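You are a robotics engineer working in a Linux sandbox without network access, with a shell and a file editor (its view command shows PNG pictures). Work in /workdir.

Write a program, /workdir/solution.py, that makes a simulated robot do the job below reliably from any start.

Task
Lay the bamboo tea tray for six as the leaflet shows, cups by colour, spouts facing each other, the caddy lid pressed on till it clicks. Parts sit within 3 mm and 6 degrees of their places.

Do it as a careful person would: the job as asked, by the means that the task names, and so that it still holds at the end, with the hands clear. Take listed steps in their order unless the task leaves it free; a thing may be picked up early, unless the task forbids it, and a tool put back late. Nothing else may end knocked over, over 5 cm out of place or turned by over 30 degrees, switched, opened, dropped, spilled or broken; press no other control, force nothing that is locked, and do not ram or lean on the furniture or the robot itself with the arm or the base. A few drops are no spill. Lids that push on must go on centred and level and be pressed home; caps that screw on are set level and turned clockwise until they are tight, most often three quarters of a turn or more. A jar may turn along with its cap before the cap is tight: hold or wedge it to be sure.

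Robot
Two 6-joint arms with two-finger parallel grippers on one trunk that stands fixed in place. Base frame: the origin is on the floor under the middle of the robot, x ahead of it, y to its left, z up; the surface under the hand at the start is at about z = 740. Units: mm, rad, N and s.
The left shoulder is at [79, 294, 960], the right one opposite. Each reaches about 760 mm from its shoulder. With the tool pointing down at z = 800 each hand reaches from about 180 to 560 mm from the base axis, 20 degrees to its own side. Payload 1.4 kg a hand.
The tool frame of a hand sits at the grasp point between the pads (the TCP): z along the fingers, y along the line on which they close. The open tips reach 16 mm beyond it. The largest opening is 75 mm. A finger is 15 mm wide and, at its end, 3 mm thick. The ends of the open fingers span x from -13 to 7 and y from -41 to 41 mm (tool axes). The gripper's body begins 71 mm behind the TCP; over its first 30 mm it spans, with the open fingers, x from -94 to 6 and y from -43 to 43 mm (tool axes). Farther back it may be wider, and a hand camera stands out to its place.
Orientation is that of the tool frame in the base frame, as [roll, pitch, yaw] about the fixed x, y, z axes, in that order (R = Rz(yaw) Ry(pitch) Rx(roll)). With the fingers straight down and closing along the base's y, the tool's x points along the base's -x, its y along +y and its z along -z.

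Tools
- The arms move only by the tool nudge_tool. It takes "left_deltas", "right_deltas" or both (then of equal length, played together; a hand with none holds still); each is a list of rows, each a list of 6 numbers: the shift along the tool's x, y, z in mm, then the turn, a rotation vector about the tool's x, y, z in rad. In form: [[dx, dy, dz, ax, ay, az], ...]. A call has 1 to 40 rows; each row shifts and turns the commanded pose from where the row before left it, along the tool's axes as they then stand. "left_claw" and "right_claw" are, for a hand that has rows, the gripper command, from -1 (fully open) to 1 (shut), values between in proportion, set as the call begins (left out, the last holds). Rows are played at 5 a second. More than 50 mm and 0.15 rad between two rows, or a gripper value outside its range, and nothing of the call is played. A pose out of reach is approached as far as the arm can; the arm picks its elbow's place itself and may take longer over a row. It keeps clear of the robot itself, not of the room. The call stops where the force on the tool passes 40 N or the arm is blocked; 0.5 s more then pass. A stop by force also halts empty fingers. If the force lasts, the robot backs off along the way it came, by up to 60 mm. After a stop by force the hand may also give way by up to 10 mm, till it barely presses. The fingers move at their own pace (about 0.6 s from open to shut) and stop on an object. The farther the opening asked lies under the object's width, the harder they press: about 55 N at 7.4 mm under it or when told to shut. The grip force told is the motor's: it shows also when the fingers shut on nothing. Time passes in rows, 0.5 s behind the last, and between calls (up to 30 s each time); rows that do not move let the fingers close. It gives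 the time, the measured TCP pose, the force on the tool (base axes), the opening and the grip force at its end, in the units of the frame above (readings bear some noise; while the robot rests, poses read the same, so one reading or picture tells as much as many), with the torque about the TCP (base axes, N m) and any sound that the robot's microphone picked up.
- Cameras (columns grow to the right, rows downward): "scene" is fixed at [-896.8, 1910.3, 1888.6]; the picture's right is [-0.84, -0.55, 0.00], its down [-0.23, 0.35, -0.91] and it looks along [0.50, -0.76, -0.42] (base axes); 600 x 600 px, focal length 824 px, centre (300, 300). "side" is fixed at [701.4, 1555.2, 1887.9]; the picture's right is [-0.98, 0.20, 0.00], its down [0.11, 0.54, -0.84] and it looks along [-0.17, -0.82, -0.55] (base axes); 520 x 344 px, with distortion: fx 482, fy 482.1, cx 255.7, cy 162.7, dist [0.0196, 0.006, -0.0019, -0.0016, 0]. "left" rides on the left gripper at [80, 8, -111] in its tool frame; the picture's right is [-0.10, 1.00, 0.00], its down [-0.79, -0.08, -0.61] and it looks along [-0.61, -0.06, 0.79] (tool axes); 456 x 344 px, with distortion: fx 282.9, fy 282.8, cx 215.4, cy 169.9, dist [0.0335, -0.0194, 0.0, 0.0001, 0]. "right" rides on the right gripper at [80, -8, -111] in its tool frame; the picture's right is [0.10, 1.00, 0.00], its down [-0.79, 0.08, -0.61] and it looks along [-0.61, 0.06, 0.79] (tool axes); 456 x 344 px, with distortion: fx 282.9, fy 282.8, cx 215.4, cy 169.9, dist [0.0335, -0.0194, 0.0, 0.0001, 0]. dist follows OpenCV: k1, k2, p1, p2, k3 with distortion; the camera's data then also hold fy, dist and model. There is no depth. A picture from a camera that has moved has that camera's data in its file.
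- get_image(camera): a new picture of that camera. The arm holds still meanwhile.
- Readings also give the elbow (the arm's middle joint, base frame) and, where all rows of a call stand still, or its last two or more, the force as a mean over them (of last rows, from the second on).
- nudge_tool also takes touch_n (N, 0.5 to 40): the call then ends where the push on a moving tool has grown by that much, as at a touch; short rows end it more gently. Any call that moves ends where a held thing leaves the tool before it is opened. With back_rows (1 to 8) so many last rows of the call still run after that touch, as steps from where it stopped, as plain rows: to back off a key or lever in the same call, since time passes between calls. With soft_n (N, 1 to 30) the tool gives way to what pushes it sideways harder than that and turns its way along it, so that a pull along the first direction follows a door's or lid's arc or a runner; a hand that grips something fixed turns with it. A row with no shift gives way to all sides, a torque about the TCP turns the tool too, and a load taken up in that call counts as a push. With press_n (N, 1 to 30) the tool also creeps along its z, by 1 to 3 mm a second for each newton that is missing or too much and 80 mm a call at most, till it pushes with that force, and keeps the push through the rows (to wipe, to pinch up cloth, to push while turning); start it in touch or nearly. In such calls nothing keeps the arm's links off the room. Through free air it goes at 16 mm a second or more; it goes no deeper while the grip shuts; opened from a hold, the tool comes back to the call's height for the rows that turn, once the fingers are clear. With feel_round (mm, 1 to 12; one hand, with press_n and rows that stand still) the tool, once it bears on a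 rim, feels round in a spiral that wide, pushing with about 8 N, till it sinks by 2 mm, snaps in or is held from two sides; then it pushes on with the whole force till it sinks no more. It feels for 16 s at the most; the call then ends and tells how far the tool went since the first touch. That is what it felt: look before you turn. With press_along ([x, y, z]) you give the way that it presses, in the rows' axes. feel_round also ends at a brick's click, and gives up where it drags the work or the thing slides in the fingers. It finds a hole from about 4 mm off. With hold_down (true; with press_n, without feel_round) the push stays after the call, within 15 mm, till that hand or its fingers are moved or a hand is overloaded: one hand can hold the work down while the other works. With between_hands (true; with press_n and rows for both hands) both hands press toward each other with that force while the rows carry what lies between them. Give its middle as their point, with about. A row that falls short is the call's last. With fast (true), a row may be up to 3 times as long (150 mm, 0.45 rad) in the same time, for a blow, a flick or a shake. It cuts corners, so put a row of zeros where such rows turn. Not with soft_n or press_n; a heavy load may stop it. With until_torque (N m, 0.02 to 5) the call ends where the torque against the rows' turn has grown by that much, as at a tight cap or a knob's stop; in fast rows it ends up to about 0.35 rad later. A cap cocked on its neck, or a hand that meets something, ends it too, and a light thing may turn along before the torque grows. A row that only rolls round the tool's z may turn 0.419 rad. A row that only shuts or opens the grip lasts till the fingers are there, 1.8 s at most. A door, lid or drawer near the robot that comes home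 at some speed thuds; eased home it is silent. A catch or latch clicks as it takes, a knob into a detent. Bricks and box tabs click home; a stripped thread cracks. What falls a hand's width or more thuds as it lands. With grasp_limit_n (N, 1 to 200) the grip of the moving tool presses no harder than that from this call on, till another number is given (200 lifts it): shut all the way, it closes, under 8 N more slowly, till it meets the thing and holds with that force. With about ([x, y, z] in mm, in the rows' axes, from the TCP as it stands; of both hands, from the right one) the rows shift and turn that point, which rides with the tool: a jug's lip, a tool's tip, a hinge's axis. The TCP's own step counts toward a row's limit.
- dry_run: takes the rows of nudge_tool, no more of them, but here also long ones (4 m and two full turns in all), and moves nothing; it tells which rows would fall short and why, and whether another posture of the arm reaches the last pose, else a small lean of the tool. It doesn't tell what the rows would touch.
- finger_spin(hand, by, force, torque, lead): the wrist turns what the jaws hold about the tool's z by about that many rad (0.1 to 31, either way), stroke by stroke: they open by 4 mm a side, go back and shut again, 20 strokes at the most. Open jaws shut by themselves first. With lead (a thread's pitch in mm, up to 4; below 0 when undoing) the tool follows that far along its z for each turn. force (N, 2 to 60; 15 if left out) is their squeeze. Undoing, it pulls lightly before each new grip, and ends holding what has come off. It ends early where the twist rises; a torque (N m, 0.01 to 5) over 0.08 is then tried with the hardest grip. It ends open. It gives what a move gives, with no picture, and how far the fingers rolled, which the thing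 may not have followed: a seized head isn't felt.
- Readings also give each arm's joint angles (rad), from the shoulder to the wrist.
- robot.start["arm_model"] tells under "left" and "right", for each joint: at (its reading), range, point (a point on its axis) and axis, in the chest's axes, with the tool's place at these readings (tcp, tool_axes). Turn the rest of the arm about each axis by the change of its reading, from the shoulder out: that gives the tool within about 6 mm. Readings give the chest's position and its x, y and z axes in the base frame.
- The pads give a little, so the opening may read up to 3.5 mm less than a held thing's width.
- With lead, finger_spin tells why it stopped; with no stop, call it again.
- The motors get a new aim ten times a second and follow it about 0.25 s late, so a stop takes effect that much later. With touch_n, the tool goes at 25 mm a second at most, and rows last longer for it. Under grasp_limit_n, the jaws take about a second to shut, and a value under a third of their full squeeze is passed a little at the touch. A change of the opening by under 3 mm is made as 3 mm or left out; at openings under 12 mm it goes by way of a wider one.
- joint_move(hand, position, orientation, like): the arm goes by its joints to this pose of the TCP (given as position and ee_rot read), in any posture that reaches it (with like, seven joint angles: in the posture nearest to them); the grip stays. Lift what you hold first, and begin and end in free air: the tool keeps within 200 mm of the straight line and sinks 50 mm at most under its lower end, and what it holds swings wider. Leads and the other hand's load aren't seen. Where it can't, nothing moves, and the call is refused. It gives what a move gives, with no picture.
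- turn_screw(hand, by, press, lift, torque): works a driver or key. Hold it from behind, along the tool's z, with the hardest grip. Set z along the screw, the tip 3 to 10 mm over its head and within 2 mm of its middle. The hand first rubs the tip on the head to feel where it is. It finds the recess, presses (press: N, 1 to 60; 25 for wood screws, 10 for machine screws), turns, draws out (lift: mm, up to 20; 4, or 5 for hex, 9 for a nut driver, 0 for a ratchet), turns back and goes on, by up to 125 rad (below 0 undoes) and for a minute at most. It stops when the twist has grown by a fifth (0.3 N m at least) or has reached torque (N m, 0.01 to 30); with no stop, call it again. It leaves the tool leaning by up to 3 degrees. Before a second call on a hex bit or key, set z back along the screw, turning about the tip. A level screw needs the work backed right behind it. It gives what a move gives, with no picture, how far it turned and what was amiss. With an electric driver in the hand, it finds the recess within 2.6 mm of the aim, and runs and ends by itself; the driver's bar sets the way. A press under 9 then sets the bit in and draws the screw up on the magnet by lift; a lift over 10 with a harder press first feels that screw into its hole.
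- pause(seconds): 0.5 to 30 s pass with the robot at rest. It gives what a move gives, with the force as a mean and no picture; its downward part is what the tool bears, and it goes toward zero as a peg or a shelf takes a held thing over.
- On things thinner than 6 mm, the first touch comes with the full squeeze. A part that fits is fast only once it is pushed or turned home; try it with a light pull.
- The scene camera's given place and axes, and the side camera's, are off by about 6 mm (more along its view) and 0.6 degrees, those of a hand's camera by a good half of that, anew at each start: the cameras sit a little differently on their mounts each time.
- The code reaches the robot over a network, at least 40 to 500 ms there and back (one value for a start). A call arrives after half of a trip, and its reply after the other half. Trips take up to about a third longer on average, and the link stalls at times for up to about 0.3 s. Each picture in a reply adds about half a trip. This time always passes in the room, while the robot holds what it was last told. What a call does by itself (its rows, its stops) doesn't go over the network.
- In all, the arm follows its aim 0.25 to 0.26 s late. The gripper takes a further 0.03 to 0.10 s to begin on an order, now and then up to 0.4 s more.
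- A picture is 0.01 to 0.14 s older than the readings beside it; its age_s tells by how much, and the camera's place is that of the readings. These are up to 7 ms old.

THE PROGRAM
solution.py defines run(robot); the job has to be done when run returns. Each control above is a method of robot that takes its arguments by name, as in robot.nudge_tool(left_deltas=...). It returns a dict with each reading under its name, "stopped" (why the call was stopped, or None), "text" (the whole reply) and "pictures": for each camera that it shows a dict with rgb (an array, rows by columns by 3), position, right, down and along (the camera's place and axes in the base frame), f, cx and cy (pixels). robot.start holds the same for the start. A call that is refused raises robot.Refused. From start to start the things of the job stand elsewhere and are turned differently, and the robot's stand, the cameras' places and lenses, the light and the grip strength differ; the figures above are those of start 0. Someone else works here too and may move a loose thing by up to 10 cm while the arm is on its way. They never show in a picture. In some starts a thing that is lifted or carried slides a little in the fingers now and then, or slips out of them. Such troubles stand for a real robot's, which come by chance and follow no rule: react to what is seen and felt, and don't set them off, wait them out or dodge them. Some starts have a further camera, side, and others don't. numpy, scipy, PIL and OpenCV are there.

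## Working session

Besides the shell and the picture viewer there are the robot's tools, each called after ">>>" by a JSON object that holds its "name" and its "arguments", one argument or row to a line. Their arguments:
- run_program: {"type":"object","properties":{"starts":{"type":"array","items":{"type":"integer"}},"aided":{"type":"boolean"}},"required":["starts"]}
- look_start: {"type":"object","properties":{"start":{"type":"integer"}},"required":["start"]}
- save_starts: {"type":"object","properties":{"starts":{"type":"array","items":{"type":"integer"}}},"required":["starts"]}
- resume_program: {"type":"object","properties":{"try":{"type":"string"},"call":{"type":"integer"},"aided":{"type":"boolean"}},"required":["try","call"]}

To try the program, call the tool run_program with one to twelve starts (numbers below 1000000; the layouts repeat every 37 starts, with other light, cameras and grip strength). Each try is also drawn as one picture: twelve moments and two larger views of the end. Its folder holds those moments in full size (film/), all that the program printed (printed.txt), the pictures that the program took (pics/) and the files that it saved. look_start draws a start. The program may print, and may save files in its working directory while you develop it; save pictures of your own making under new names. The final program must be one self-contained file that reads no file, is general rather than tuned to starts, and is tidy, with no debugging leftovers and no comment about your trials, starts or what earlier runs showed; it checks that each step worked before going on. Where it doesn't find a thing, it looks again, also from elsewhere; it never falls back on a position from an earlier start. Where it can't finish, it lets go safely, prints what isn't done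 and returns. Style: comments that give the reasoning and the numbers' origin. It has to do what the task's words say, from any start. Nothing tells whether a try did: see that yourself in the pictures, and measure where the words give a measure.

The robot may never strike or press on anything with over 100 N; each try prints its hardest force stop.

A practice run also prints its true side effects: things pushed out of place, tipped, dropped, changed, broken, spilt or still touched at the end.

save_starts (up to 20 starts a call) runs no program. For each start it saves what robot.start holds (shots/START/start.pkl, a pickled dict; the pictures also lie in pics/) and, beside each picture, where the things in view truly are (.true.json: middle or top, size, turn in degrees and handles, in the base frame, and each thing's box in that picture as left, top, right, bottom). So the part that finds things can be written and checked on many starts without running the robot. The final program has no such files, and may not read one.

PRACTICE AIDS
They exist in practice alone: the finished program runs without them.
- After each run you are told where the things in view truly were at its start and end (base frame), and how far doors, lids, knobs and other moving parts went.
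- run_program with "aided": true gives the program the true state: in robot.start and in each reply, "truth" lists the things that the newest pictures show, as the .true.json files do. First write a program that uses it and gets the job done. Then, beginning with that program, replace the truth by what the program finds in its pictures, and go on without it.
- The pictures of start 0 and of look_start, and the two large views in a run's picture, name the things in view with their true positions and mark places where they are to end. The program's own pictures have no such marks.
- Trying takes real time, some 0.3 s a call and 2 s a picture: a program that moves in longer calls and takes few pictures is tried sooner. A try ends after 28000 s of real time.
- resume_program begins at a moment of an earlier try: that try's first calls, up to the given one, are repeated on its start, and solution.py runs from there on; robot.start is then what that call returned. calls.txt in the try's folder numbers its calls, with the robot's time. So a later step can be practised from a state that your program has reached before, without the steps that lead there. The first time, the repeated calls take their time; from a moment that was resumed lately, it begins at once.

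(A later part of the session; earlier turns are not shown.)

```bash
cd /workdir && cat src/50_calibrating.py src/55_finding.py src/60_room.py
```

```text
# ---------------------------------------------------------------------------
# Calibrating: the fingers tell how a camera sits, the tray what the joints read wrong.
# ---------------------------------------------------------------------------

COARSE = (16, 12, 9, 6, 4, 3)  # search reaches in pixels, step by step
FINE = (4, 3, 2, 2)
TRAY_SPREAD = (60, 60, 0.1, 0.0005, 0.0005, 0.2)


def merit(found, total):
    """Evidence for a fit: edges that are there count for it, missing ones against it."""
    return found - 0.35 * total


def calibrate_mount(arm, pictures):
    """Fit the camera's place to the fingers' outline, from several first guesses."""
    error, trials = arm.mount_error, []
    for guess in np.vstack([np.zeros(6), 5 * np.eye(6)[:3], -5 * np.eye(6)[:3]]):
        error.value = guess
        fit(pictures[::3], [], [error], COARSE, fingers=True)
        trials.append((sum(support([picture], picture.fingers)[0] for picture in pictures[::3]), error.value))
    error.value = max(trials, key=lambda trial: trial[0])[1]
    fit(pictures, [], [error], FINE, fingers=True)
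    for picture in pictures:
        picture.mask_fingers()


def tray_guesses(picture, count=2):
    """Rough poses of the tray: rectangles of thin dark lines in the picture as seen from above."""
    pitch, size = 5.0, 93
    xs, ys = np.arange(-50, 950, pitch, np.float32), np.arange(-560, 560, pitch, np.float32)
    light = np.log(picture.smooth.mean(2) + 15)
    light[picture.free == 0] = 0
    lines = np.minimum(cv2.morphologyEx(light, cv2.MORPH_BLACKHAT, np.ones((15, 15))), 0.5)
    pixels, visible, distance = picture.from_above(xs, ys, TABLE + Tray.RIM)
    lines = picture.colours(pixels, cv2.GaussianBlur(lines, (0, 0), 1.5))
    lines = cv2.GaussianBlur(lines * (visible & (distance < 650)), (0, 0), 1.2)
    corners = np.array([(1, 1, 0), (1, -1, 0), (-1, -1, 0), (-1, 1, 0)]) * [*Tray.HALF - 3, 0] / pitch
    peaks = []
    for yaw in np.arange(0, math.pi, math.pi / 48):
        for scale in (0.9, 1.0, 1.1):  # an uncalibrated arm misjudges its height by a tenth
            template = np.zeros((size, size), np.float32)
            for grown, value in ((0.86, -0.5), (1.14, -0.5), (1.0, 1.0)):
                outline = (corners * scale * grown @ rot([0, 0, yaw]).T)[:, 1::-1] + size // 2
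                cv2.polylines(template, [outline.round().astype(np.int32)], True, value)
            _, score, _, (column, row) = cv2.minMaxLoc(cv2.matchTemplate(lines, template, cv2.TM_CCORR))
            peaks.append((score, upright([xs[row + size // 2], ys[column + size // 2], TABLE], yaw)))
    guesses = []
    for _, guess in sorted(peaks, key=lambda peak: -peak[0]):
        if len(guesses) < count and all(flat_distance(guess, other) > 25
                                        or abs(wrap(4 * (yaw_of(guess) - yaw_of(other)))) > 0.5 for other in guesses):
            guesses.append(guess)
    # Only the recesses tell which side is which.
    return [guess @ upright([0, 0, 0], quarter * math.pi / 2) for guess in guesses for quarter in range(4)]


def calibrate_joints(arm, pictures):
    """Find the tray with this arm alone and fit its joints' errors; returns the tray as it sees it."""
    tray, error, trials = Thing("tray", Tray()), arm.joint_error, []
    for picture in pictures:
        error.value = np.zeros(len(ERROR_MEAN))
        for guess in tray_guesses(picture):
            error.value = np.zeros(len(ERROR_MEAN))
            tray.put(guess, TRAY_SPREAD)
            fit([picture], [tray], [tray.error, error], (24, 20) + COARSE)
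            trials.append((merit(*support([picture], tray)), picture, tray.pose(), error.value))
    outcomes = []
    for _, first, guess, error.value in sorted(trials, key=lambda trial: -trial[0])[:3]:
        tray.put(guess, TRAY_SPREAD)
        used = [first]
        for picture in sorted(pictures, key=lambda picture: np.abs(picture.q - first.q).sum())[1:]:
            if join(picture, tray):
                used.append(picture)
                fit(used, [tray], [tray.error, error] + [one.slack for one in used], FINE)
        outcomes.append((merit(*support(used, tray)), tray.pose(), error.value.copy(),
                         [picture.slack.value for picture in pictures], len(used)))
        for picture in pictures:
            picture.slack.value = np.zeros(9)
    score, found, error.value, slacks, count = max(outcomes, key=lambda outcome: outcome[0])
    for picture, slack in zip(pictures, slacks):
        picture.slack.value = slack
    return found if count >= 2 and score > 60 else None


def join(picture, tray):
    """Pull one more picture onto the tray, from several first guesses; True if it fits."""
    if len(picture.outline(tray)[0]) < 60:
        return False
    slack, narrow, trials = picture.slack, picture.slack.spread, []
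    slack.spread = 5 * narrow
    for guess in np.vstack([np.zeros(9), 0.04 * np.eye(9)[[0, 2, 3, 5]], -0.04 * np.eye(9)[[0, 2, 3, 5]]]):
        slack.value = guess
        fit([picture], [tray], [slack], (24,) + COARSE)
        found, total = support([picture], tray)
        trials.append((merit(found, total), slack.value))
        if found > 0.55 * total > 30:
            break
    score, best = max(trials, key=lambda trial: trial[0])
    slack.spread, slack.value = narrow, best if score > 5 else np.zeros(9)
    return score > 5


def calibrate_colour(arm, pictures, tray):
    """Take the table's colour round the tray as this camera's reference."""
    xs, ys = np.arange(260, 620, 6, np.float32), np.arange(-400, 400, 6, np.float32) + np.float32(tray.pose()[1, 3])
    grid = np.stack(np.meshgrid(xs, ys, [TABLE], indexing="ij"), -1)[:, :, 0]
    beside = (np.abs(apply(inverse(tray.pose()), grid)[..., :2]) > Tray.HALF + 20).any(2)
    samples = []
    for picture in pictures:
        pixels, visible, distance = picture.from_above(xs, ys, TABLE)
        samples.append(picture.colours(pixels)[visible & beside & (distance < 550)])
    arm.table_colour = np.log(np.median(np.vstack(samples), axis=0) + 12)


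# ---------------------------------------------------------------------------
# Finding parts: blobs of their colour are tried against their outline.
# ---------------------------------------------------------------------------

ON_TABLE = (10, 10, 0.3, 0.003, 0.003, 0.2)  # spread of a pose that is known to stand on a level surface


def tint_map(pictures, colour, xs, ys, height):
    """Over a level grid: the weighted sum of the pictures' likeness to a colour, and the sum of weights."""
    tinted, weight = 0.0, 0.0
    for picture in pictures:
        pixels, visible, distance = picture.from_above(xs, ys, height)
        share = visible * (300 / np.maximum(distance, 200)) ** 3
        tinted, weight = tinted + share * picture.tint(colour, pixels), weight + share
    return tinted, weight


def blobs(pictures, kind, area, floor):
    """Places in the area (x from, x to, y from, y to) that show a body of this kind's colour and size, best first."""
    pitch, score = 3.0, 0.0
    xs, ys = np.arange(*area[:2], pitch, np.float32), np.arange(*area[2:], pitch, np.float32)
    for height, radius in kind.discs:
        tinted, weight = tint_map(pictures, kind.colour, xs, ys, floor + height)
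        out = np.hypot(*np.mgrid[-15:16, -15:16]) * pitch / radius
        for region, sign in ((out < 0.9, 1), ((out > 1.15) & (out < 1.5), -1)):
            region = region / region.sum()
            score += sign * cv2.filter2D(tinted, -1, region) / (cv2.filter2D(weight, -1, region) + 0.03)
    score /= len(kind.discs)
    peaks = np.argwhere((score == cv2.dilate(score, np.ones((9, 9)))) & (score > 0.15))
    peaks = sorted(peaks, key=lambda peak: -score[tuple(peak)])
    return [upright([xs[row], ys[column], floor]) for row, column in peaks]


def tinted_share(pictures, thing, points_in, scene):
    """The mean likeness to the thing's colour over its visible points, as chosen by `points_in(picture)`."""
    tinted, count = 0.0, 0
    for picture in pictures:
        tool = picture.tool()
        seen = apply(inverse(picture.camera()) @ thing.pose(tool), points_in(picture))
        seen = seen[picture.shows(picture.project(seen)) & (seen[:, 2] > 30)]
        seen = seen[picture.unhidden(seen, [other for other in scene if other is not thing], tool)]
        if len(seen):
            tinted += picture.tint(KINDS[thing.name].colour, picture.project(seen)).sum()
            count += len(seen)
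    return tinted / max(count, 1)


def turn_to_fit(pictures, thing, scene):
    """Turn a pot or pitcher about its axis until handle and spout lie on its colour and edges."""
    start, trials = thing.pose(), []
    beads = thing.shape.beads[:, [0, 0, 1]] * [1, 0, 1]
    for yaw in np.arange(0, 2 * math.pi, 0.1):
        thing.put(start @ upright([0, 0, 0], yaw), ON_TABLE)
        trials.append((tinted_share(pictures, thing, lambda _: beads, scene), yaw))
    peaks = [trial for i, trial in enumerate(trials) if trial[0] >= max(trials[i - 1], trials[(i + 1) % len(trials)])[0]]
    fits = []
    for _, yaw in sorted(peaks, reverse=True)[:3]:
        thing.put(start @ upright([0, 0, 0], yaw), ON_TABLE)
        fit(pictures, [thing], [thing.error], FINE, scene)
        fits.append((merit(*support(pictures, thing, scene)), thing.pose()))
    thing.put(max(fits, key=lambda one: one[0])[1], ON_TABLE)


def colour_share(pictures, thing, scene):
    """How much of the area just inside the thing's outline has its colour."""
    middle = UP * np.mean(KINDS[thing.name].discs, axis=0)[0]
    return tinted_share(pictures, thing, lambda picture: middle + 0.7 * (picture.outline(thing)[0] - middle), scene)


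def best_views(pictures, thing, scene, count=4):
    """The nearest pictures that show the thing."""
    place = thing.pose()[:3, 3]
    pictures = sorted(pictures, key=lambda picture: np.linalg.norm(picture.camera()[:3, 3] - place))
    return list(itertools.islice((picture for picture in pictures if len(picture.outline(thing, scene)[0]) >= 12), count))


def try_out(pictures, name, guess, scene):
    """Fit a part of this kind near the guess; returns it and the pictures that show it best."""
    thing = Thing(name, KINDS[name].shape, guess, ON_TABLE)
    pictures = best_views(pictures, thing, scene)
    if thing.shape.tubes:
        # Handle and spout pull a blob aside, and would mislead the fit while their direction is unknown.
        body, fits = Thing(name, Turned(thing.shape.profile, thing.shape.marks)), []
        for shift in np.vstack([np.zeros(3), 8 * circle(4)]):
            body.put(shifted(guess, shift), ON_TABLE)
            fit(pictures, [body], [body.error], COARSE[2:], scene)
            fits.append((merit(*support(pictures, body, scene)), body.pose()))
        score, thing.rest = max(fits, key=lambda one: one[0])
        if score > 0:
            turn_to_fit(pictures, thing, scene)
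    else:
        fit(pictures, [thing], [thing.error], COARSE[2:], scene)
    thing.put(thing.pose(), ON_TABLE)
    return thing, pictures


def overlap(a, b):
    return flat_distance(a.pose(), b.pose()) < 0.8 * (a.shape.radius + b.shape.radius)


def find_parts(pictures, wanted, room, floor=TABLE):
    """Parts of the wanted kinds (name: how many) that stand at this level and are not yet known.

    Guesses are taken in the order of their merit, and each edge in a picture counts for one thing only."""
    scene, standing = room.things, room.standing()
    area = (room.near - 40, room.FAR, room.right - 40, room.left + 40)
    trials, parts = [], []
    for name, count in wanted.items():
        guesses = [guess for guess in blobs(pictures, KINDS[name], area, floor)
                   if room.bears(guess) and all(flat_distance(guess, thing.pose()) > 25 for thing in standing)]
        # Other kinds of the same colour take up some of the best places.
        rivals = sum(kind.count for other, kind in KINDS.items() if other != name and kind.colour == KINDS[name].colour)
        trials += [try_out(pictures, name, guess, scene) for guess in guesses[:count + rivals + 2]]
    unclaimed = {picture: np.ones(picture.free.shape, np.float32) for picture in pictures}

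    def claim(thing):
        for picture in pictures:
            pixels, shares = picture.bears_out(thing, scene + parts)
            for column, row in pixels[shares > 0.3].round().astype(int).tolist():
                cv2.circle(unclaimed[picture], (column, row), 3, 0, -1)

    def worth(thing, views):
        found = total = 0
        for picture in views:
            pixels, shares = picture.bears_out(thing, scene + parts)
            if len(shares):
                found += shares @ picture.colours(pixels[None], unclaimed[picture]).ravel().clip(0, 1)
                total += len(shares)
        return merit(found * min(1.0, colour_share(views, thing, scene + parts) / 0.4), total)

    for thing in standing:
        claim(thing)
    queue = [(worth(*trial), trial) for trial in trials]
    while queue:
        queue.sort(key=lambda entry: entry[0])
        _, (thing, views) = queue.pop()
        if (sum(part.name == thing.name for part in parts) == wanted[thing.name]
                or any(overlap(thing, other) for other in standing + parts)):
            continue
        score = worth(thing, views)
        if queue and 4 < score < queue[-1][0]:
            queue.append((score, (thing, views)))
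        elif score > 4:
            parts.append(thing)
            claim(thing)
    return parts


# ---------------------------------------------------------------------------
# The room: what stands where, and how far a hand keeps from it.
# ---------------------------------------------------------------------------

# Spheres (x, y, z, radius) in the tool frame round the gripper's body and the wrist, with some mm to spare.
HAND_BALLS = np.array([(x, y, -86, 19) for x in (-80, -56, -32, -8) for y in (-29, 0, 29)]
                      + [(-44, 0, -135, 56), (-82, 0, -160, 48), (-44, 0, -185, 50), (35, 0, -111, 14)], float)
CAMERA_RADIUS = 23.0
ON_TRAY = (0.7, 0.7, 0.4, 0.006, 0.006, 0.03)  # spread of a pose that was seen in its seat


class Room:
    FAR = 830.0  # no hand reaches a thing beyond this x
    WALL = 18.0  # the wall stands this far beyond the table's right end
    ORGANISER = 60.0  # height of the box at the left
    LEAFLET = 212.0  # half its width; it leans back by 45 degrees
    PLATFORM = np.array([150.0, 430.0, 835.0])  # front, half width and top of the plate that bears the arms

    ARM_BASES = np.array([(60, 300, 1015, 72), (60, -300, 1015, 72)], float)
    OTHER_ARM = 290.0  # the parked arm keeps beyond this distance from the middle

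    def __init__(self, tray):
        self.tray = tray
        holder = Thing("holder", HOLDER, pose([*Tray.HOLDER, Tray.DECK]), (0.01,) * 6, tray=tray)
        self.things = [tray, holder]

    def measure(self, pictures):
        """Find the table's edges, the organiser and the leaflet by their colours."""
        pitch = 4.0
        xs, ys = np.arange(100, 960, pitch, np.float32), np.arange(-760, 700, pitch, np.float32)

        def shares(colour):
            tinted, weight = tint_map(pictures, colour, xs, ys, TABLE)
            return np.float32((tinted + 0.0005) / (weight + 0.001))

        grey, wood, bamboo = shares("grey") - 0.5, shares("table"), shares("bamboo")
        middle, beside = (xs > 280) & (xs < 640), ys > self.tray.pose()[1, 3] + 220
        self.right = ys[np.cumsum(grey[middle].sum(0)[ys < -350]).argmax()] + pitch / 2
        self.near = xs[np.cumsum(grey[:, abs(ys) < 350].sum(1)[xs < 400]).argmax()] + pitch / 2
        self.left = ys[beside][np.cumsum((wood - bamboo)[middle].sum(0)[beside]).argmax()]
        # The leaflet's foot is a white strip with bare table before and beside it.
        grey[(xs < self.near + 40)[:, None] | (ys < self.right + 8)] = -0.5
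        grid = np.stack(np.meshgrid(np.arange(-24, 25), np.arange(-64, 65), [0], indexing="ij"), -1)[:, :, 0] * pitch
        trials = []
        for yaw in np.arange(-0.36, 0.37, 0.03):
            x, y, _ = np.abs(grid @ rot([0, 0, yaw]) - [10, 0, 0]).T
            strip = (x < 10) & (y < self.LEAFLET)
            template = np.float32(2 * strip) - ((x < 22) & (y < self.LEAFLET + 30) & ((grid @ rot([0, 0, yaw])).T[0] < 20))
            _, score, _, (column, row) = cv2.minMaxLoc(cv2.matchTemplate(grey, template.T, cv2.TM_CCORR))
            trials.append((score, upright([xs[row + 24], ys[column + 64], TABLE], yaw)))
        self.leaflet = max(trials, key=lambda trial: trial[0])[1]

    def standing(self):
        return [thing for thing in self.things[1:] if not thing.hand]

    def bears(self, place, margin=0.0):
        """Whether there is table, or the tray's deck, under this pose, with a margin all round."""
        x, y, z = place[:3, 3]
        beside_tray = (np.abs(apply(inverse(self.tray.pose()), [x, y, z])[:2]) - Tray.HALF).max()
        if on_tray(place):
            return beside_tray < -margin
        behind, across, _ = apply(inverse(self.leaflet), [x, y, z])
        return (min(x - self.near, self.FAR - x, y - self.right, self.left - y, beside_tray) > margin
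                and max(-behind, abs(across) - self.LEAFLET) > margin)

    def columns(self, but=()):
        """Upright cylinders (x, y, top, radius) round everything that stands about."""
        columns = [self.ARM_BASES]
        for thing in self.standing():
            if thing not in but:
                there, (x, radius, top) = thing.pose(), thing.shape.tops.T
                columns.append(np.column_stack([apply(there, np.column_stack([x, 0 * x, top])), radius]))
        return np.vstack(columns)

    def gaps(self, balls, columns, low=0):
        """Each sphere's distance from all else; the first `low` ones may come down to the table or the deck."""
        x, y, z, radius = balls.T
        under = z - radius - TABLE
        columns = columns[np.hypot(*(columns[:, :2] - balls[0, :2]).T) < 260]
        apart = np.hypot(x[:, None] - columns[:, 0], y[:, None] - columns[:, 1]) - radius[:, None] - columns[:, 3]
        things = np.maximum(apart, under[:, None] + TABLE - columns[:, 2]).min(1, initial=np.inf)
        beside_tray = (np.abs(apply(inverse(self.tray.pose()), balls[:, :3])[:, :2]) - Tray.HALF).max(1) - radius
        may_sink = np.arange(len(balls)) < low
        tray = np.where(may_sink & (beside_tray < -8), np.inf, np.maximum(beside_tray, under - Tray.RIM))
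        behind, across, _ = apply(inverse(self.leaflet), balls[:, :3]).T
        leaflet = np.maximum((z - TABLE - behind) / math.sqrt(2), np.abs(across) - self.LEAFLET) - radius
        platform = np.maximum(np.maximum(x - self.PLATFORM[0], np.abs(y) - self.PLATFORM[1]), z - self.PLATFORM[2])
        return np.min([things, tray, leaflet, platform - radius - 8, np.where(may_sink, np.inf, under),
                       y - radius - self.right + self.WALL,
                       np.maximum(self.left - y - radius, under - self.ORGANISER)], axis=0)

    def clearance(self, arm, tool, width, columns, low=False, held=None):
        """How far the hand, with what it holds, keeps from all else; if `low`, the fingers may be at the table."""
        balls = hand_balls(arm, tool, width)
        if held:
            balls = np.vstack([balls, part_balls(held.shape, held.pose(tool))])
        gaps = self.gaps(balls, columns, len(finger_balls(round(width))) if low else 0)
        return np.minimum(gaps, arm.sign * balls[:, 1] - balls[:, 3] + self.OTHER_ARM).min()


def on_tray(there):
    return there[2, 3] > TABLE + Tray.FLOOR / 2


@functools.lru_cache
def finger_balls(width):
    return Fingers(width).balls()


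def hand_balls(arm, tool, width):
    balls = np.vstack([finger_balls(round(width)), HAND_BALLS, [*arm.told_mount[:3, 3], CAMERA_RADIUS]])
    return np.column_stack([apply(tool, balls[:, :3]), balls[:, 3]])


def part_balls(shape, there):
    """Spheres whose lowest points lie on the part's undersides."""
    x, radius, under = shape.undersides.T
    return np.column_stack([apply(there, np.column_stack([x, 0 * x, under])) + np.outer(radius, UP), radius])
```

```bash
cd /workdir && cat src/65_planning.py src/70_watching.py
```

```text
# ---------------------------------------------------------------------------
# Planning: which arm holds a part how, so that it can both take it and set it down.
# ---------------------------------------------------------------------------

# The jaws stay level, so the tilt at which a part is taken is the one at which it is set down.
TILTS = np.array([-0.3, -0.15, 0, 0.1, 0.2, 0.3, 0.4, 0.5, 0.6, 0.7, 0.78, 0.86, 0.94, 1.02, 1.1, 1.2])
HEADINGS = np.arange(48) * 2 * math.pi / 48  # counted from the part's own x
PLAY = 7.0  # room between each open finger and the part
HOVER = 45.0  # least height above a grasp from which the part is looked at
RUN_UP = 20.0  # height above a seat's mouth from which a part is lowered in one go
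SAFE_LEVEL = TABLE + 108  # above the brush in its holder, and so above anything that may have been moved unseen
AWKWARD = 4.0  # above this cost, setting the part down on the way is considered

# The tilt and the headings are indices; `spot` is where the part is set down if not in its seat.
Move = namedtuple("Move", "cost arm tilt pick_heading put_heading spot")


def opening_for(kind):
    return min(OPENING, kind.width + 2 * PLAY)


def hover_for(kind):
    return max(HOVER, kind.shape.height - kind.tips + 15)


def grasp_pose(kind, there, heading, tilt):
    """The tool's pose for holding a part that stands `there`, with its axis through the middle of the pads."""
    ahead = np.interp(tilt, [-0.3, 0, 0.35], [-4, 1, 7])
    height = kind.tips + 16.6 * math.cos(tilt) + 5 * abs(math.sin(tilt))
    middle = apply(there, UP * (kind.tips + 5)) + UP * (height - kind.tips - 5)
    return tool_pose(middle - [ahead * math.cos(heading), ahead * math.sin(heading), 0], heading, tilt)


def grasp_costs(room, arm, part, there, depth=0.0, own_clearance=True, as_held=False):
    """For each tilt and heading, how awkward it is to hold the part there, `depth` down in a seat.

    The cost is infinite where it can't be done. `as_held` keeps the part as it is in the fingers now."""
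    kind, costs = KINDS[part.name], np.full((len(TILTS), len(HEADINGS)), np.inf)
    columns = room.columns(but=[part])
    x, radius, top = part.shape.tops[part.shape.tops[:, 0] != 0].T
    if own_clearance:
        columns = np.vstack([columns, np.column_stack([apply(there, np.column_stack([x, 0 * x, top])), radius])])
    # What the part sits in lies right under the fingertips by design.
    columns = columns[np.hypot(*(columns[:, :2] - there[:2, 3]).T) > 8]
    footing, lift = inverse(arm.footing()), max(hover_for(kind), depth + RUN_UP) * UP
    grip = inverse(part.pose(np.eye(4))) if as_held else None
    for j, heading in enumerate(HEADINGS + yaw_of(there)):
        for i, tilt in [(slice(None), math.acos(-grip[2, 2]))] if as_held else enumerate(TILTS):
            tool = upright(there[:3, 3], heading - heading_of(grip)) @ grip if as_held else grasp_pose(kind, there, heading, tilt)
            q = arm.joints(footing @ tool)
            spare = min((q - JOINT_LOW).min(), (JOINT_HIGH - q).min())
            if spare < 0.02 or not arm.reaches(shifted(tool, lift)):
                continue
            gap = room.clearance(arm, tool, opening_for(kind), columns, low=True)
            if gap > 1:
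                # A tilted camera sees the table badly; a nearly straight elbow and a turned wrist steer badly.
                costs[i, j] = (3 * (tilt - 0.1) ** 2 + 0.25 * q[5] ** 2 + 0.5 * q[4] ** 2
                               + 10 * max(0, 0.45 - spare) ** 2 + 12 / gap ** 1.5)
    return costs


def best_move(arm, part, pick_costs, put_costs, spot=None):
    """The cheapest pair of grasps; a part with a spout has to be held the same way at both ends."""
    if part.shape.tubes:
        i, j = np.unravel_index((pick_costs + put_costs).argmin(), pick_costs.shape)
        k = j
    else:
        i = (pick_costs.min(1) + put_costs.min(1)).argmin()
        j, k = pick_costs[i].argmin(), put_costs[i].argmin()
    return Move(pick_costs[i, j] + put_costs[i, k], arm, i, j, k, spot)


def cheapest(moves):
    return min(moves, key=lambda move: move.cost)


def free_spots(room, part):
    """Bare places on the table and on the tray's deck, spread out, the roomiest first."""
    tray, columns = room.tray.pose(), room.columns(but=[part])
    grid = [upright([x, y, TABLE]) for x in range(220, 700, 20) for y in range(-420, 421, 20)]
    # The flat stretches of the deck between the recesses.
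    grid += [upright(apply(tray, [x, y, Tray.DECK])) for x in (-46, 46) for y in (-56, 26)]
    rooms = [((np.hypot(*(columns[:, :2] - spot[:2, 3]).T) - columns[:, 3]).min(), spot)
             for spot in grid if room.bears(spot, part.shape.radius + 15)]
    spots = []
    for free, spot in sorted(rooms, key=lambda entry: -entry[0]):
        if free > part.shape.extent + 8 and all(flat_distance(spot, other) > 70 for other in spots):
            spots.append(spot)
    return spots


def by_way_of_spot(room, part, pick_costs, put_costs):
    """The first leg of the cheapest way by a spot where the part is set down and taken anew, by either arm.

    The costs are given for each arm. If no way leads on to the seat, any spot that can be reached is named."""
    ways = []
    for spot in free_spots(room, part):
        costs = {arm: grasp_costs(room, arm, part, spot, own_clearance=False) for arm in put_costs}
        down = {part.hand: grasp_costs(room, part.hand, part, spot, own_clearance=False, as_held=True)} if part.hand else costs
        for turn in range(0, len(HEADINGS), 2) if part.shape.tubes else [0]:
            there = spot @ upright([0, 0, 0], HEADINGS[turn])
            first = cheapest(best_move(arm, part, cost, np.roll(down[arm], -turn, axis=1), there)
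                             for arm, cost in pick_costs.items())
            onward = [best_move(arm, part, np.roll(costs[arm], -turn, axis=1), cost).cost for arm, cost in put_costs.items()]
            ways.append(first._replace(cost=first.cost + min(onward + [100]) + 1))
    return cheapest(ways) if ways else Move(np.inf, *[None] * 5)


def raised(arm, tool, level):
    """The pose straight above this one at the level, or as near to it as the arm reaches."""
    for rise in np.arange(level - tool[2, 3], 0, -10):
        if arm.reaches(shifted(tool, rise * UP)):
            return shifted(tool, rise * UP)
    return tool


def route(room, arm, goal, width):
    """Joint readings for a way up, across and down to the goal that keeps 20 mm from everything if it can."""
    start, columns, ways = arm.aim(), room.columns(), []
    safe = SAFE_LEVEL + max(17, start[2, 3] - apply(start, arm.foot())[2])
    for level in [safe, safe + 25, safe + 50] + [0] * (flat_distance(start, goal) < 30):
        ends = raised(arm, start, level), raised(arm, goal, level)
        first, last = (arm.reading_for(end) for end in ends)
        # An arch of the shoulder lifts the hand and draws it in, away from the wall and the leaflet.
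        for arch in (0.0, 0.2, 0.4):
            def at(share):
                lift = arch * math.sin(math.pi * share) * np.array([0, -1, 0, 1, 0, 0])
                return np.clip(first + share * (last - first) + lift, JOINT_LOW - 0.1, JOINT_HIGH + 0.05)

            tools = [arm.tool_at(at(share)) for share in np.linspace(0, 1, 21)]
            gaps = np.array([room.clearance(arm, tool, width, columns, held=arm.holds) for tool in tools])
            length = sum(max(np.linalg.norm(b[:3, 3] - a[:3, 3]), 320 * np.linalg.norm(turn_of(a[:3, :3].T @ b[:3, :3])))
                         for a, b in zip(tools, tools[1:]))
            climb = ends[0][2, 3] - start[2, 3] + ends[1][2, 3] - goal[2, 3]
            ways.append(((np.maximum(20 - gaps, 0) ** 2).sum() + 0.05 * (length + climb), gaps.min(), ends,
                         [at(share) for share in paced(length, 38)]))
    _, gap, ends, across = min(ways, key=lambda way: way[0])
    if gap < -5:
        raise Trouble("there is no free way")
    up = arm.line(start, ends[0], 30) if ends[0] is not start else []
    down = arm.line(ends[1], goal, 30) if ends[1] is not goal else []
    return up + across + down


# ---------------------------------------------------------------------------
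# Keeping track: the first survey, a look before each step, and the search for what has gone.
# ---------------------------------------------------------------------------

# Views for the left arm (place, heading, tilt, opening), mirrored for the right one. The first show the
# tray from differing postures, the others the table beside it; shut fingers hide other strips than open ones.
SURVEY = [((300, 140, 965), -0.55, 0.05, 75), ((340, -30, 900), -0.25, 0.3, 75), ((440, 130, 920), -1.3, 0.1, 75),
          ((520, 190, 915), 0.9, 0.2, 13), ((480, 290, 920), 0.0, 0.25, 13), ((320, 320, 970), 0.0, 0.05, 13),
          ((310, 190, 960), 1.25, 0.0, 13), ((430, 370, 930), 0.0, 0.1, 75), ((250, 370, 950), 0.0, -0.1, 75)]
# Spreads of poses: of the tray and a part as last seen, of a part in the fingers, of one just let go.
TRAY_SEEN = (1.5, 1.5, 0.1, 0.0005, 0.0005, 0.005)
SEEN = (1.5, 1.5, 0.3, 0.003, 0.003, 0.03)
IN_HAND = (2, 2, 2, 0.03, 0.03, 0.05)
LET_GO = (3, 3, 3, 0.06, 0.06, 0.1)
# The arms work lower down than they were calibrated, where their model errs by some mm more.
AT_WORK = Picture.SLACK * [1, 1, 1, 1.5, 1.5, 1.5, 30, 15, 15]
# The share of its outline that a picture bears out is above 0.5 for a thing that is there and below 0.3 if not.
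PRESENT, ABSENT = 0.42, 0.33


def borne_out(pictures, thing, scene):
    found, total = support(pictures, thing, scene)
    return found / max(total, 1)


def refit(picture, thing, scene, spread, guesses):
    """Fit a thing by itself from several first guesses, and keep the result if the picture bears it out."""
    rest, error, trials = thing.rest, thing.error, []
    for guess in guesses:
        thing.put(rest @ small(error.value) @ guess, spread)
        fit([picture], [thing], [thing.error], COARSE[1:], scene)
        found, total = support([picture], thing, scene)
        trials.append((found / max(total, 15), thing.rest @ small(thing.error.value)))
        if trials[-1][0] > 0.65:
            break
    share, best = max(trials, key=lambda trial: trial[0])
    thing.rest, thing.error = (best, Unknown(error.spread)) if share > PRESENT else (rest, error)
    return share > PRESENT


class Watcher:
    """Knows where everything is, and moves the hands about among it."""

    def __init__(self, robot):
        self.robot, self.arms = robot, [Arm(robot, "left"), Arm(robot, "right")]
        self.room = None
        self.doubted = []  # things that a picture did not show where they were
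        self.last_seen = []  # places near which something has to be looked for

    def picture(self, arm):
        return Picture(arm, self.robot.get_image(camera=arm.name)["pictures"][arm.name])

    def survey(self):
        """Calibrate both arms and find the tray and the parts; False if the pictures don't agree."""
        self.room, pictures, trays = None, [], []
        views = {arm: [self.picture(arm)] for arm in self.arms}
        self.arms[1].glide(self.arms[1].park)
        for arm in self.arms:
            for (x, y, z), heading, tilt, width in SURVEY:
                arm.glide(tool_pose([x, y * arm.sign, z], heading * arm.sign, tilt), claw=claw_for(width))
                views[arm].append(self.picture(arm))
            arm.glide(arm.park)
            calibrate_mount(arm, views[arm])
            trays.append(calibrate_joints(arm, views[arm]))
            pictures += views[arm]
        if any(seen is None for seen in trays) or flat_distance(*trays) > 25:
            return False
        # Each arm's errors are bent until it sees the tray midway between the two findings.
        common = upright((trays[0][:3, 3] + trays[1][:3, 3]) / 2, yaw_of(blend(*trays, 0.5)))
        tray = Thing("tray", Tray())
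        for arm, seen in zip(self.arms, trays):
            tray.put(seen, (0.1, 0.1, 0.1, 0.0005, 0.0005, 0.0005))
            offset = inverse(seen) @ common
            tray.error.mean = np.concatenate([offset[:3, 3], turn_of(offset[:3, :3])])
            fit(views[arm], [tray], [tray.error, arm.joint_error] + [one.slack for one in views[arm]], (6, 6, 4, 3))
            calibrate_colour(arm, views[arm], tray)
        tray.put(common, TRAY_SPREAD)
        self.room = Room(tray)
        self.adjust(pictures, FINE)
        # A tray that was moved meanwhile leaves some pictures at odds with the rest.
        if any(total > 100 and found < PRESENT * total for found, total in (support([one], tray) for one in pictures)):
            return False
        self.room.measure(pictures)
        for _ in range(2):
            if self.find_missing(pictures):
                self.adjust(pictures, COARSE[2:])
        for thing in self.room.things:
            if not thing.tray:
                thing.put(thing.pose(), TRAY_SEEN if thing is tray else SEEN)
        return True

    def adjust(self, pictures, reaches):
        """Fit all things and both arms' errors to all pictures at once."""
        things = self.room.things
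        unknowns = [thing.error for thing in things] + [picture.slack for picture in pictures]
        unknowns += [error for arm in self.arms for error in (arm.joint_error, arm.mount_error)]
        fit(pictures, things, unknowns, reaches, things, fingers=True)

    def missing(self):
        names = [thing.name for thing in self.room.things]
        return {name: kind.count - names.count(name) for name, kind in KINDS.items() if names.count(name) < kind.count}

    def find_missing(self, pictures, floors=(TABLE,)):
        """Add the missing parts that these pictures show, and return them."""
        room, known = self.room, len(self.room.things)
        for floor in floors:
            wanted = {name: count for name, count in self.missing().items() if KINDS[name].colour}
            room.things += find_parts(pictures, wanted, room, floor) if wanted else []
        # The brush has the table's colour; it is found by its stand.
        for stand in [thing for thing in room.things if thing.name == "brush stand" and "brush" in self.missing()]:
            brush = Thing("brush", BRUSH, shifted(stand.pose(), 5 * UP), (1.5, 1.5, 0.5, 0.04, 0.04, 0.1))
            views = best_views(pictures, brush, room.things)
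            fit(views, [brush], [brush.error], FINE, room.things)
            if borne_out(views, brush, room.things) > 0.3:
                room.things.append(brush)
        return room.things[known:]

    def look(self, arm, focus=None):
        """Take a picture and bring up to date where the hand is, how it holds its part, and all in view.

        Only the `focus` is followed if it has moved by more than a few mm; other things are then put in doubt."""
        picture, scene, held = self.picture(arm), self.room.things, arm.holds
        slack, verdicts = picture.slack, {}
        slack.value, slack.spread = arm.local_error.copy(), AT_WORK
        if held:
            across = inverse(held.rest)[:3, 1]  # a part slides down in the fingers, or swings about their pads
            guesses = [pose(), pose(-6 * UP), pose(-12 * UP)] + [pose(axes=rot(turn * across)) for turn in (-0.2, 0.2)]
            verdicts[held] = borne_out([picture], held, scene) > 0.65 or refit(picture, held, scene, LET_GO, guesses)
        in_view = [thing for thing in scene if not thing.hand and len(picture.outline(thing, scene)[0]) >= 12]
        fit([picture], in_view, [slack], COARSE[1:], scene)
        if np.linalg.norm((picture.tool() - arm.tool())[:3, 3]) > 9:  # more than the arm errs by: a thing has moved
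            slack.value = arm.local_error.copy()
        if focus:
            guesses = [pose()] + [pose(6 * way) for way in circle(4)]
            verdicts[focus] = refit(picture, focus, scene, np.maximum(focus.error.spread, ON_TABLE), guesses)
        in_view = [thing for thing in in_view + [held] if thing and verdicts.get(thing, True)]
        before = {thing: thing.error.value.copy() for thing in in_view}
        fit([picture], in_view, [slack] + [thing.error for thing in in_view], FINE, scene)
        arm.local_error = slack.value
        for thing in in_view:
            found, total = support([picture], thing, scene)
            near = np.linalg.norm(picture.camera()[:3, 3] - thing.pose()[:3, 3]) < 400 or thing is self.room.tray
            if found < ABSENT * total:
                thing.error.value = before[thing]
            if near and total >= 40 and not ABSENT * total < found < PRESENT * total:
                verdicts.setdefault(thing, found > PRESENT * total)
        self.doubted = [thing for thing in self.doubted if thing not in verdicts]
        self.doubted += [thing for thing, there in verdicts.items() if not there and (thing.false_alarms < 2 or thing is focus)]
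        return picture

    def check(self, arm, focus=None):
        """Look, and break off the step if anything that matters to it is not where it was."""
        self.look(arm, focus)
        for thing in self.doubted:
            if not arm.holds or thing.hand or thing.tray or thing is self.room.tray:
                raise Trouble("the " + thing.name + " is not where it was")

    def travel(self, arm, goal, width=None):
        """Park the other arm and move this one to a pose, setting the opening of its empty fingers."""
        for other in self.arms:
            if other is not arm and flat_distance(other.tool(), other.park) > 25:
                self.drive(other, other.park)
        self.drive(arm, goal, width)

    def drive(self, arm, goal, width=None):
        if flat_distance(arm.tool(), goal) > 60:
            arm.local_error = np.zeros(9)  # it held for the old posture only
        options = {} if width is None or arm.holds else {"claw": claw_for(width)}
        self.went(arm, arm.follow(route(self.room, arm, goal, max(arm.width, width or 0)), **options))

    def went(self, arm, completed):
        """Check a move: that the part is still in the fingers, and that nothing stopped the arm."""
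        part = arm.holds
        if part and not completed:
            arm.grip(0)  # gives empty fingers the time to shut
        if part and arm.width < KINDS[part.name].width / 2:
            self.last_seen.append(part.pose())
            self.room.things.remove(part)
            arm.holds = part.hand = None
            raise Trouble("the " + part.name + " slipped out of the fingers")
        if not completed:
            raise Trouble("the " + arm.name + " arm was stopped")

    def view_of(self, place, arm):
        """A pose from which the camera sees the table round a place ahead of the fingertips."""
        way = place[:2, 3] - arm.base[:2]
        heading = math.atan2(way[1], way[0])
        for back, tilt in ((95, 0.1), (40, -0.05), (130, 0.2), (170, 0.3), (230, 0.4), (290, 0.55)):
            tool = tool_pose([*place[:2, 3] - back * way / np.linalg.norm(way), 930], heading, tilt)
            if arm.reaches(tool) and self.room.clearance(arm, tool, OPENING, self.room.columns(), held=arm.holds) > 15:
                return tool

    def look_at(self, place, focus=None):
        """Look at a place with the nearer arm (or the one that holds a part); None if it can't be seen."""
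        arm = next((arm for arm in self.arms if arm.holds), self.arms[int(place[1, 3] < 0)])
        tool = self.view_of(place, arm)
        if tool is not None:
            self.travel(arm, tool, OPENING)
            return self.look(arm, focus)

    def relocate_tray(self, picture):
        """Find the tray anew; what lies on it has gone along."""
        tray = self.room.tray
        guesses = [inverse(tray.pose()) @ guess for guess in tray_guesses(picture, 3)]
        guesses = [guess for guess in guesses if abs(yaw_of(guess)) < 0.9]
        picture.slack.value = np.zeros(9)
        picture.arm.local_error = np.zeros(9)
        return refit(picture, tray, self.room.things, TRAY_SPREAD, guesses + [pose()])

    def look_for(self, thing):
        """Look at a thing in doubt, a second time from aside if it doesn't show; returns the pictures."""
        pictures = []
        for offset in np.vstack([np.zeros(3), 60 * circle(4)]):
            if thing in self.doubted and self.room.tray not in self.doubted and len(pictures) < 2:
                picture = self.look_at(shifted(thing.pose(), offset), thing)
                pictures += [picture] if picture else []
        return pictures

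    def search(self, wanted):
        """Clear up all doubts and look for what is missing: near its last place first, then all over the table.

        The wide search is made only while one of the `wanted` kinds is missing."""
        room, pictures = self.room, []
        for _ in range(3):
            for offset in np.vstack([np.zeros(3), 60 * circle(4)]) if room.tray in self.doubted else []:
                picture = self.look_at(shifted(room.tray.pose(), offset))
                if picture and self.relocate_tray(picture):
                    self.doubted.clear()
                    break
            if room.tray in self.doubted:
                raise Trouble("the tray can't be found")
            for thing in [thing for thing in dict.fromkeys(self.doubted) if thing in room.things[2:]]:
                views = [] if thing.hand else self.look_for(thing)
                if room.tray in self.doubted:
                    break
                if views and thing in self.doubted:
                    pictures += views
                    self.last_seen.append(thing.pose())
                    room.things.remove(thing)
                thing.false_alarms += 1
                self.doubted = [other for other in self.doubted if other is not thing]
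        self.doubted.clear()
        places = [shifted(place, offset) for offset in np.vstack([np.zeros(3), 70 * circle(4)]) for place in self.last_seen]
        wide = [pose([x, y * sign, TABLE]) for sign in (1, -1) for x, y in
                ((300, 200), (300, 400), (480, 420), (620, 380), (600, 200), (450, 250), (420, 20), (620, 20))]
        self.last_seen = []
        for number, place in enumerate(places + wide):
            if not self.missing() or (number >= len(places) and not set(wanted) & set(self.missing())):
                break
            picture = self.look_at(place)
            pictures += [picture] if picture else []
            for part in self.find_missing(pictures, (TABLE, TABLE + Tray.DECK)):
                part.move(part.pose(), SEEN, tray=room.tray if on_tray(part.pose()) else None)
```

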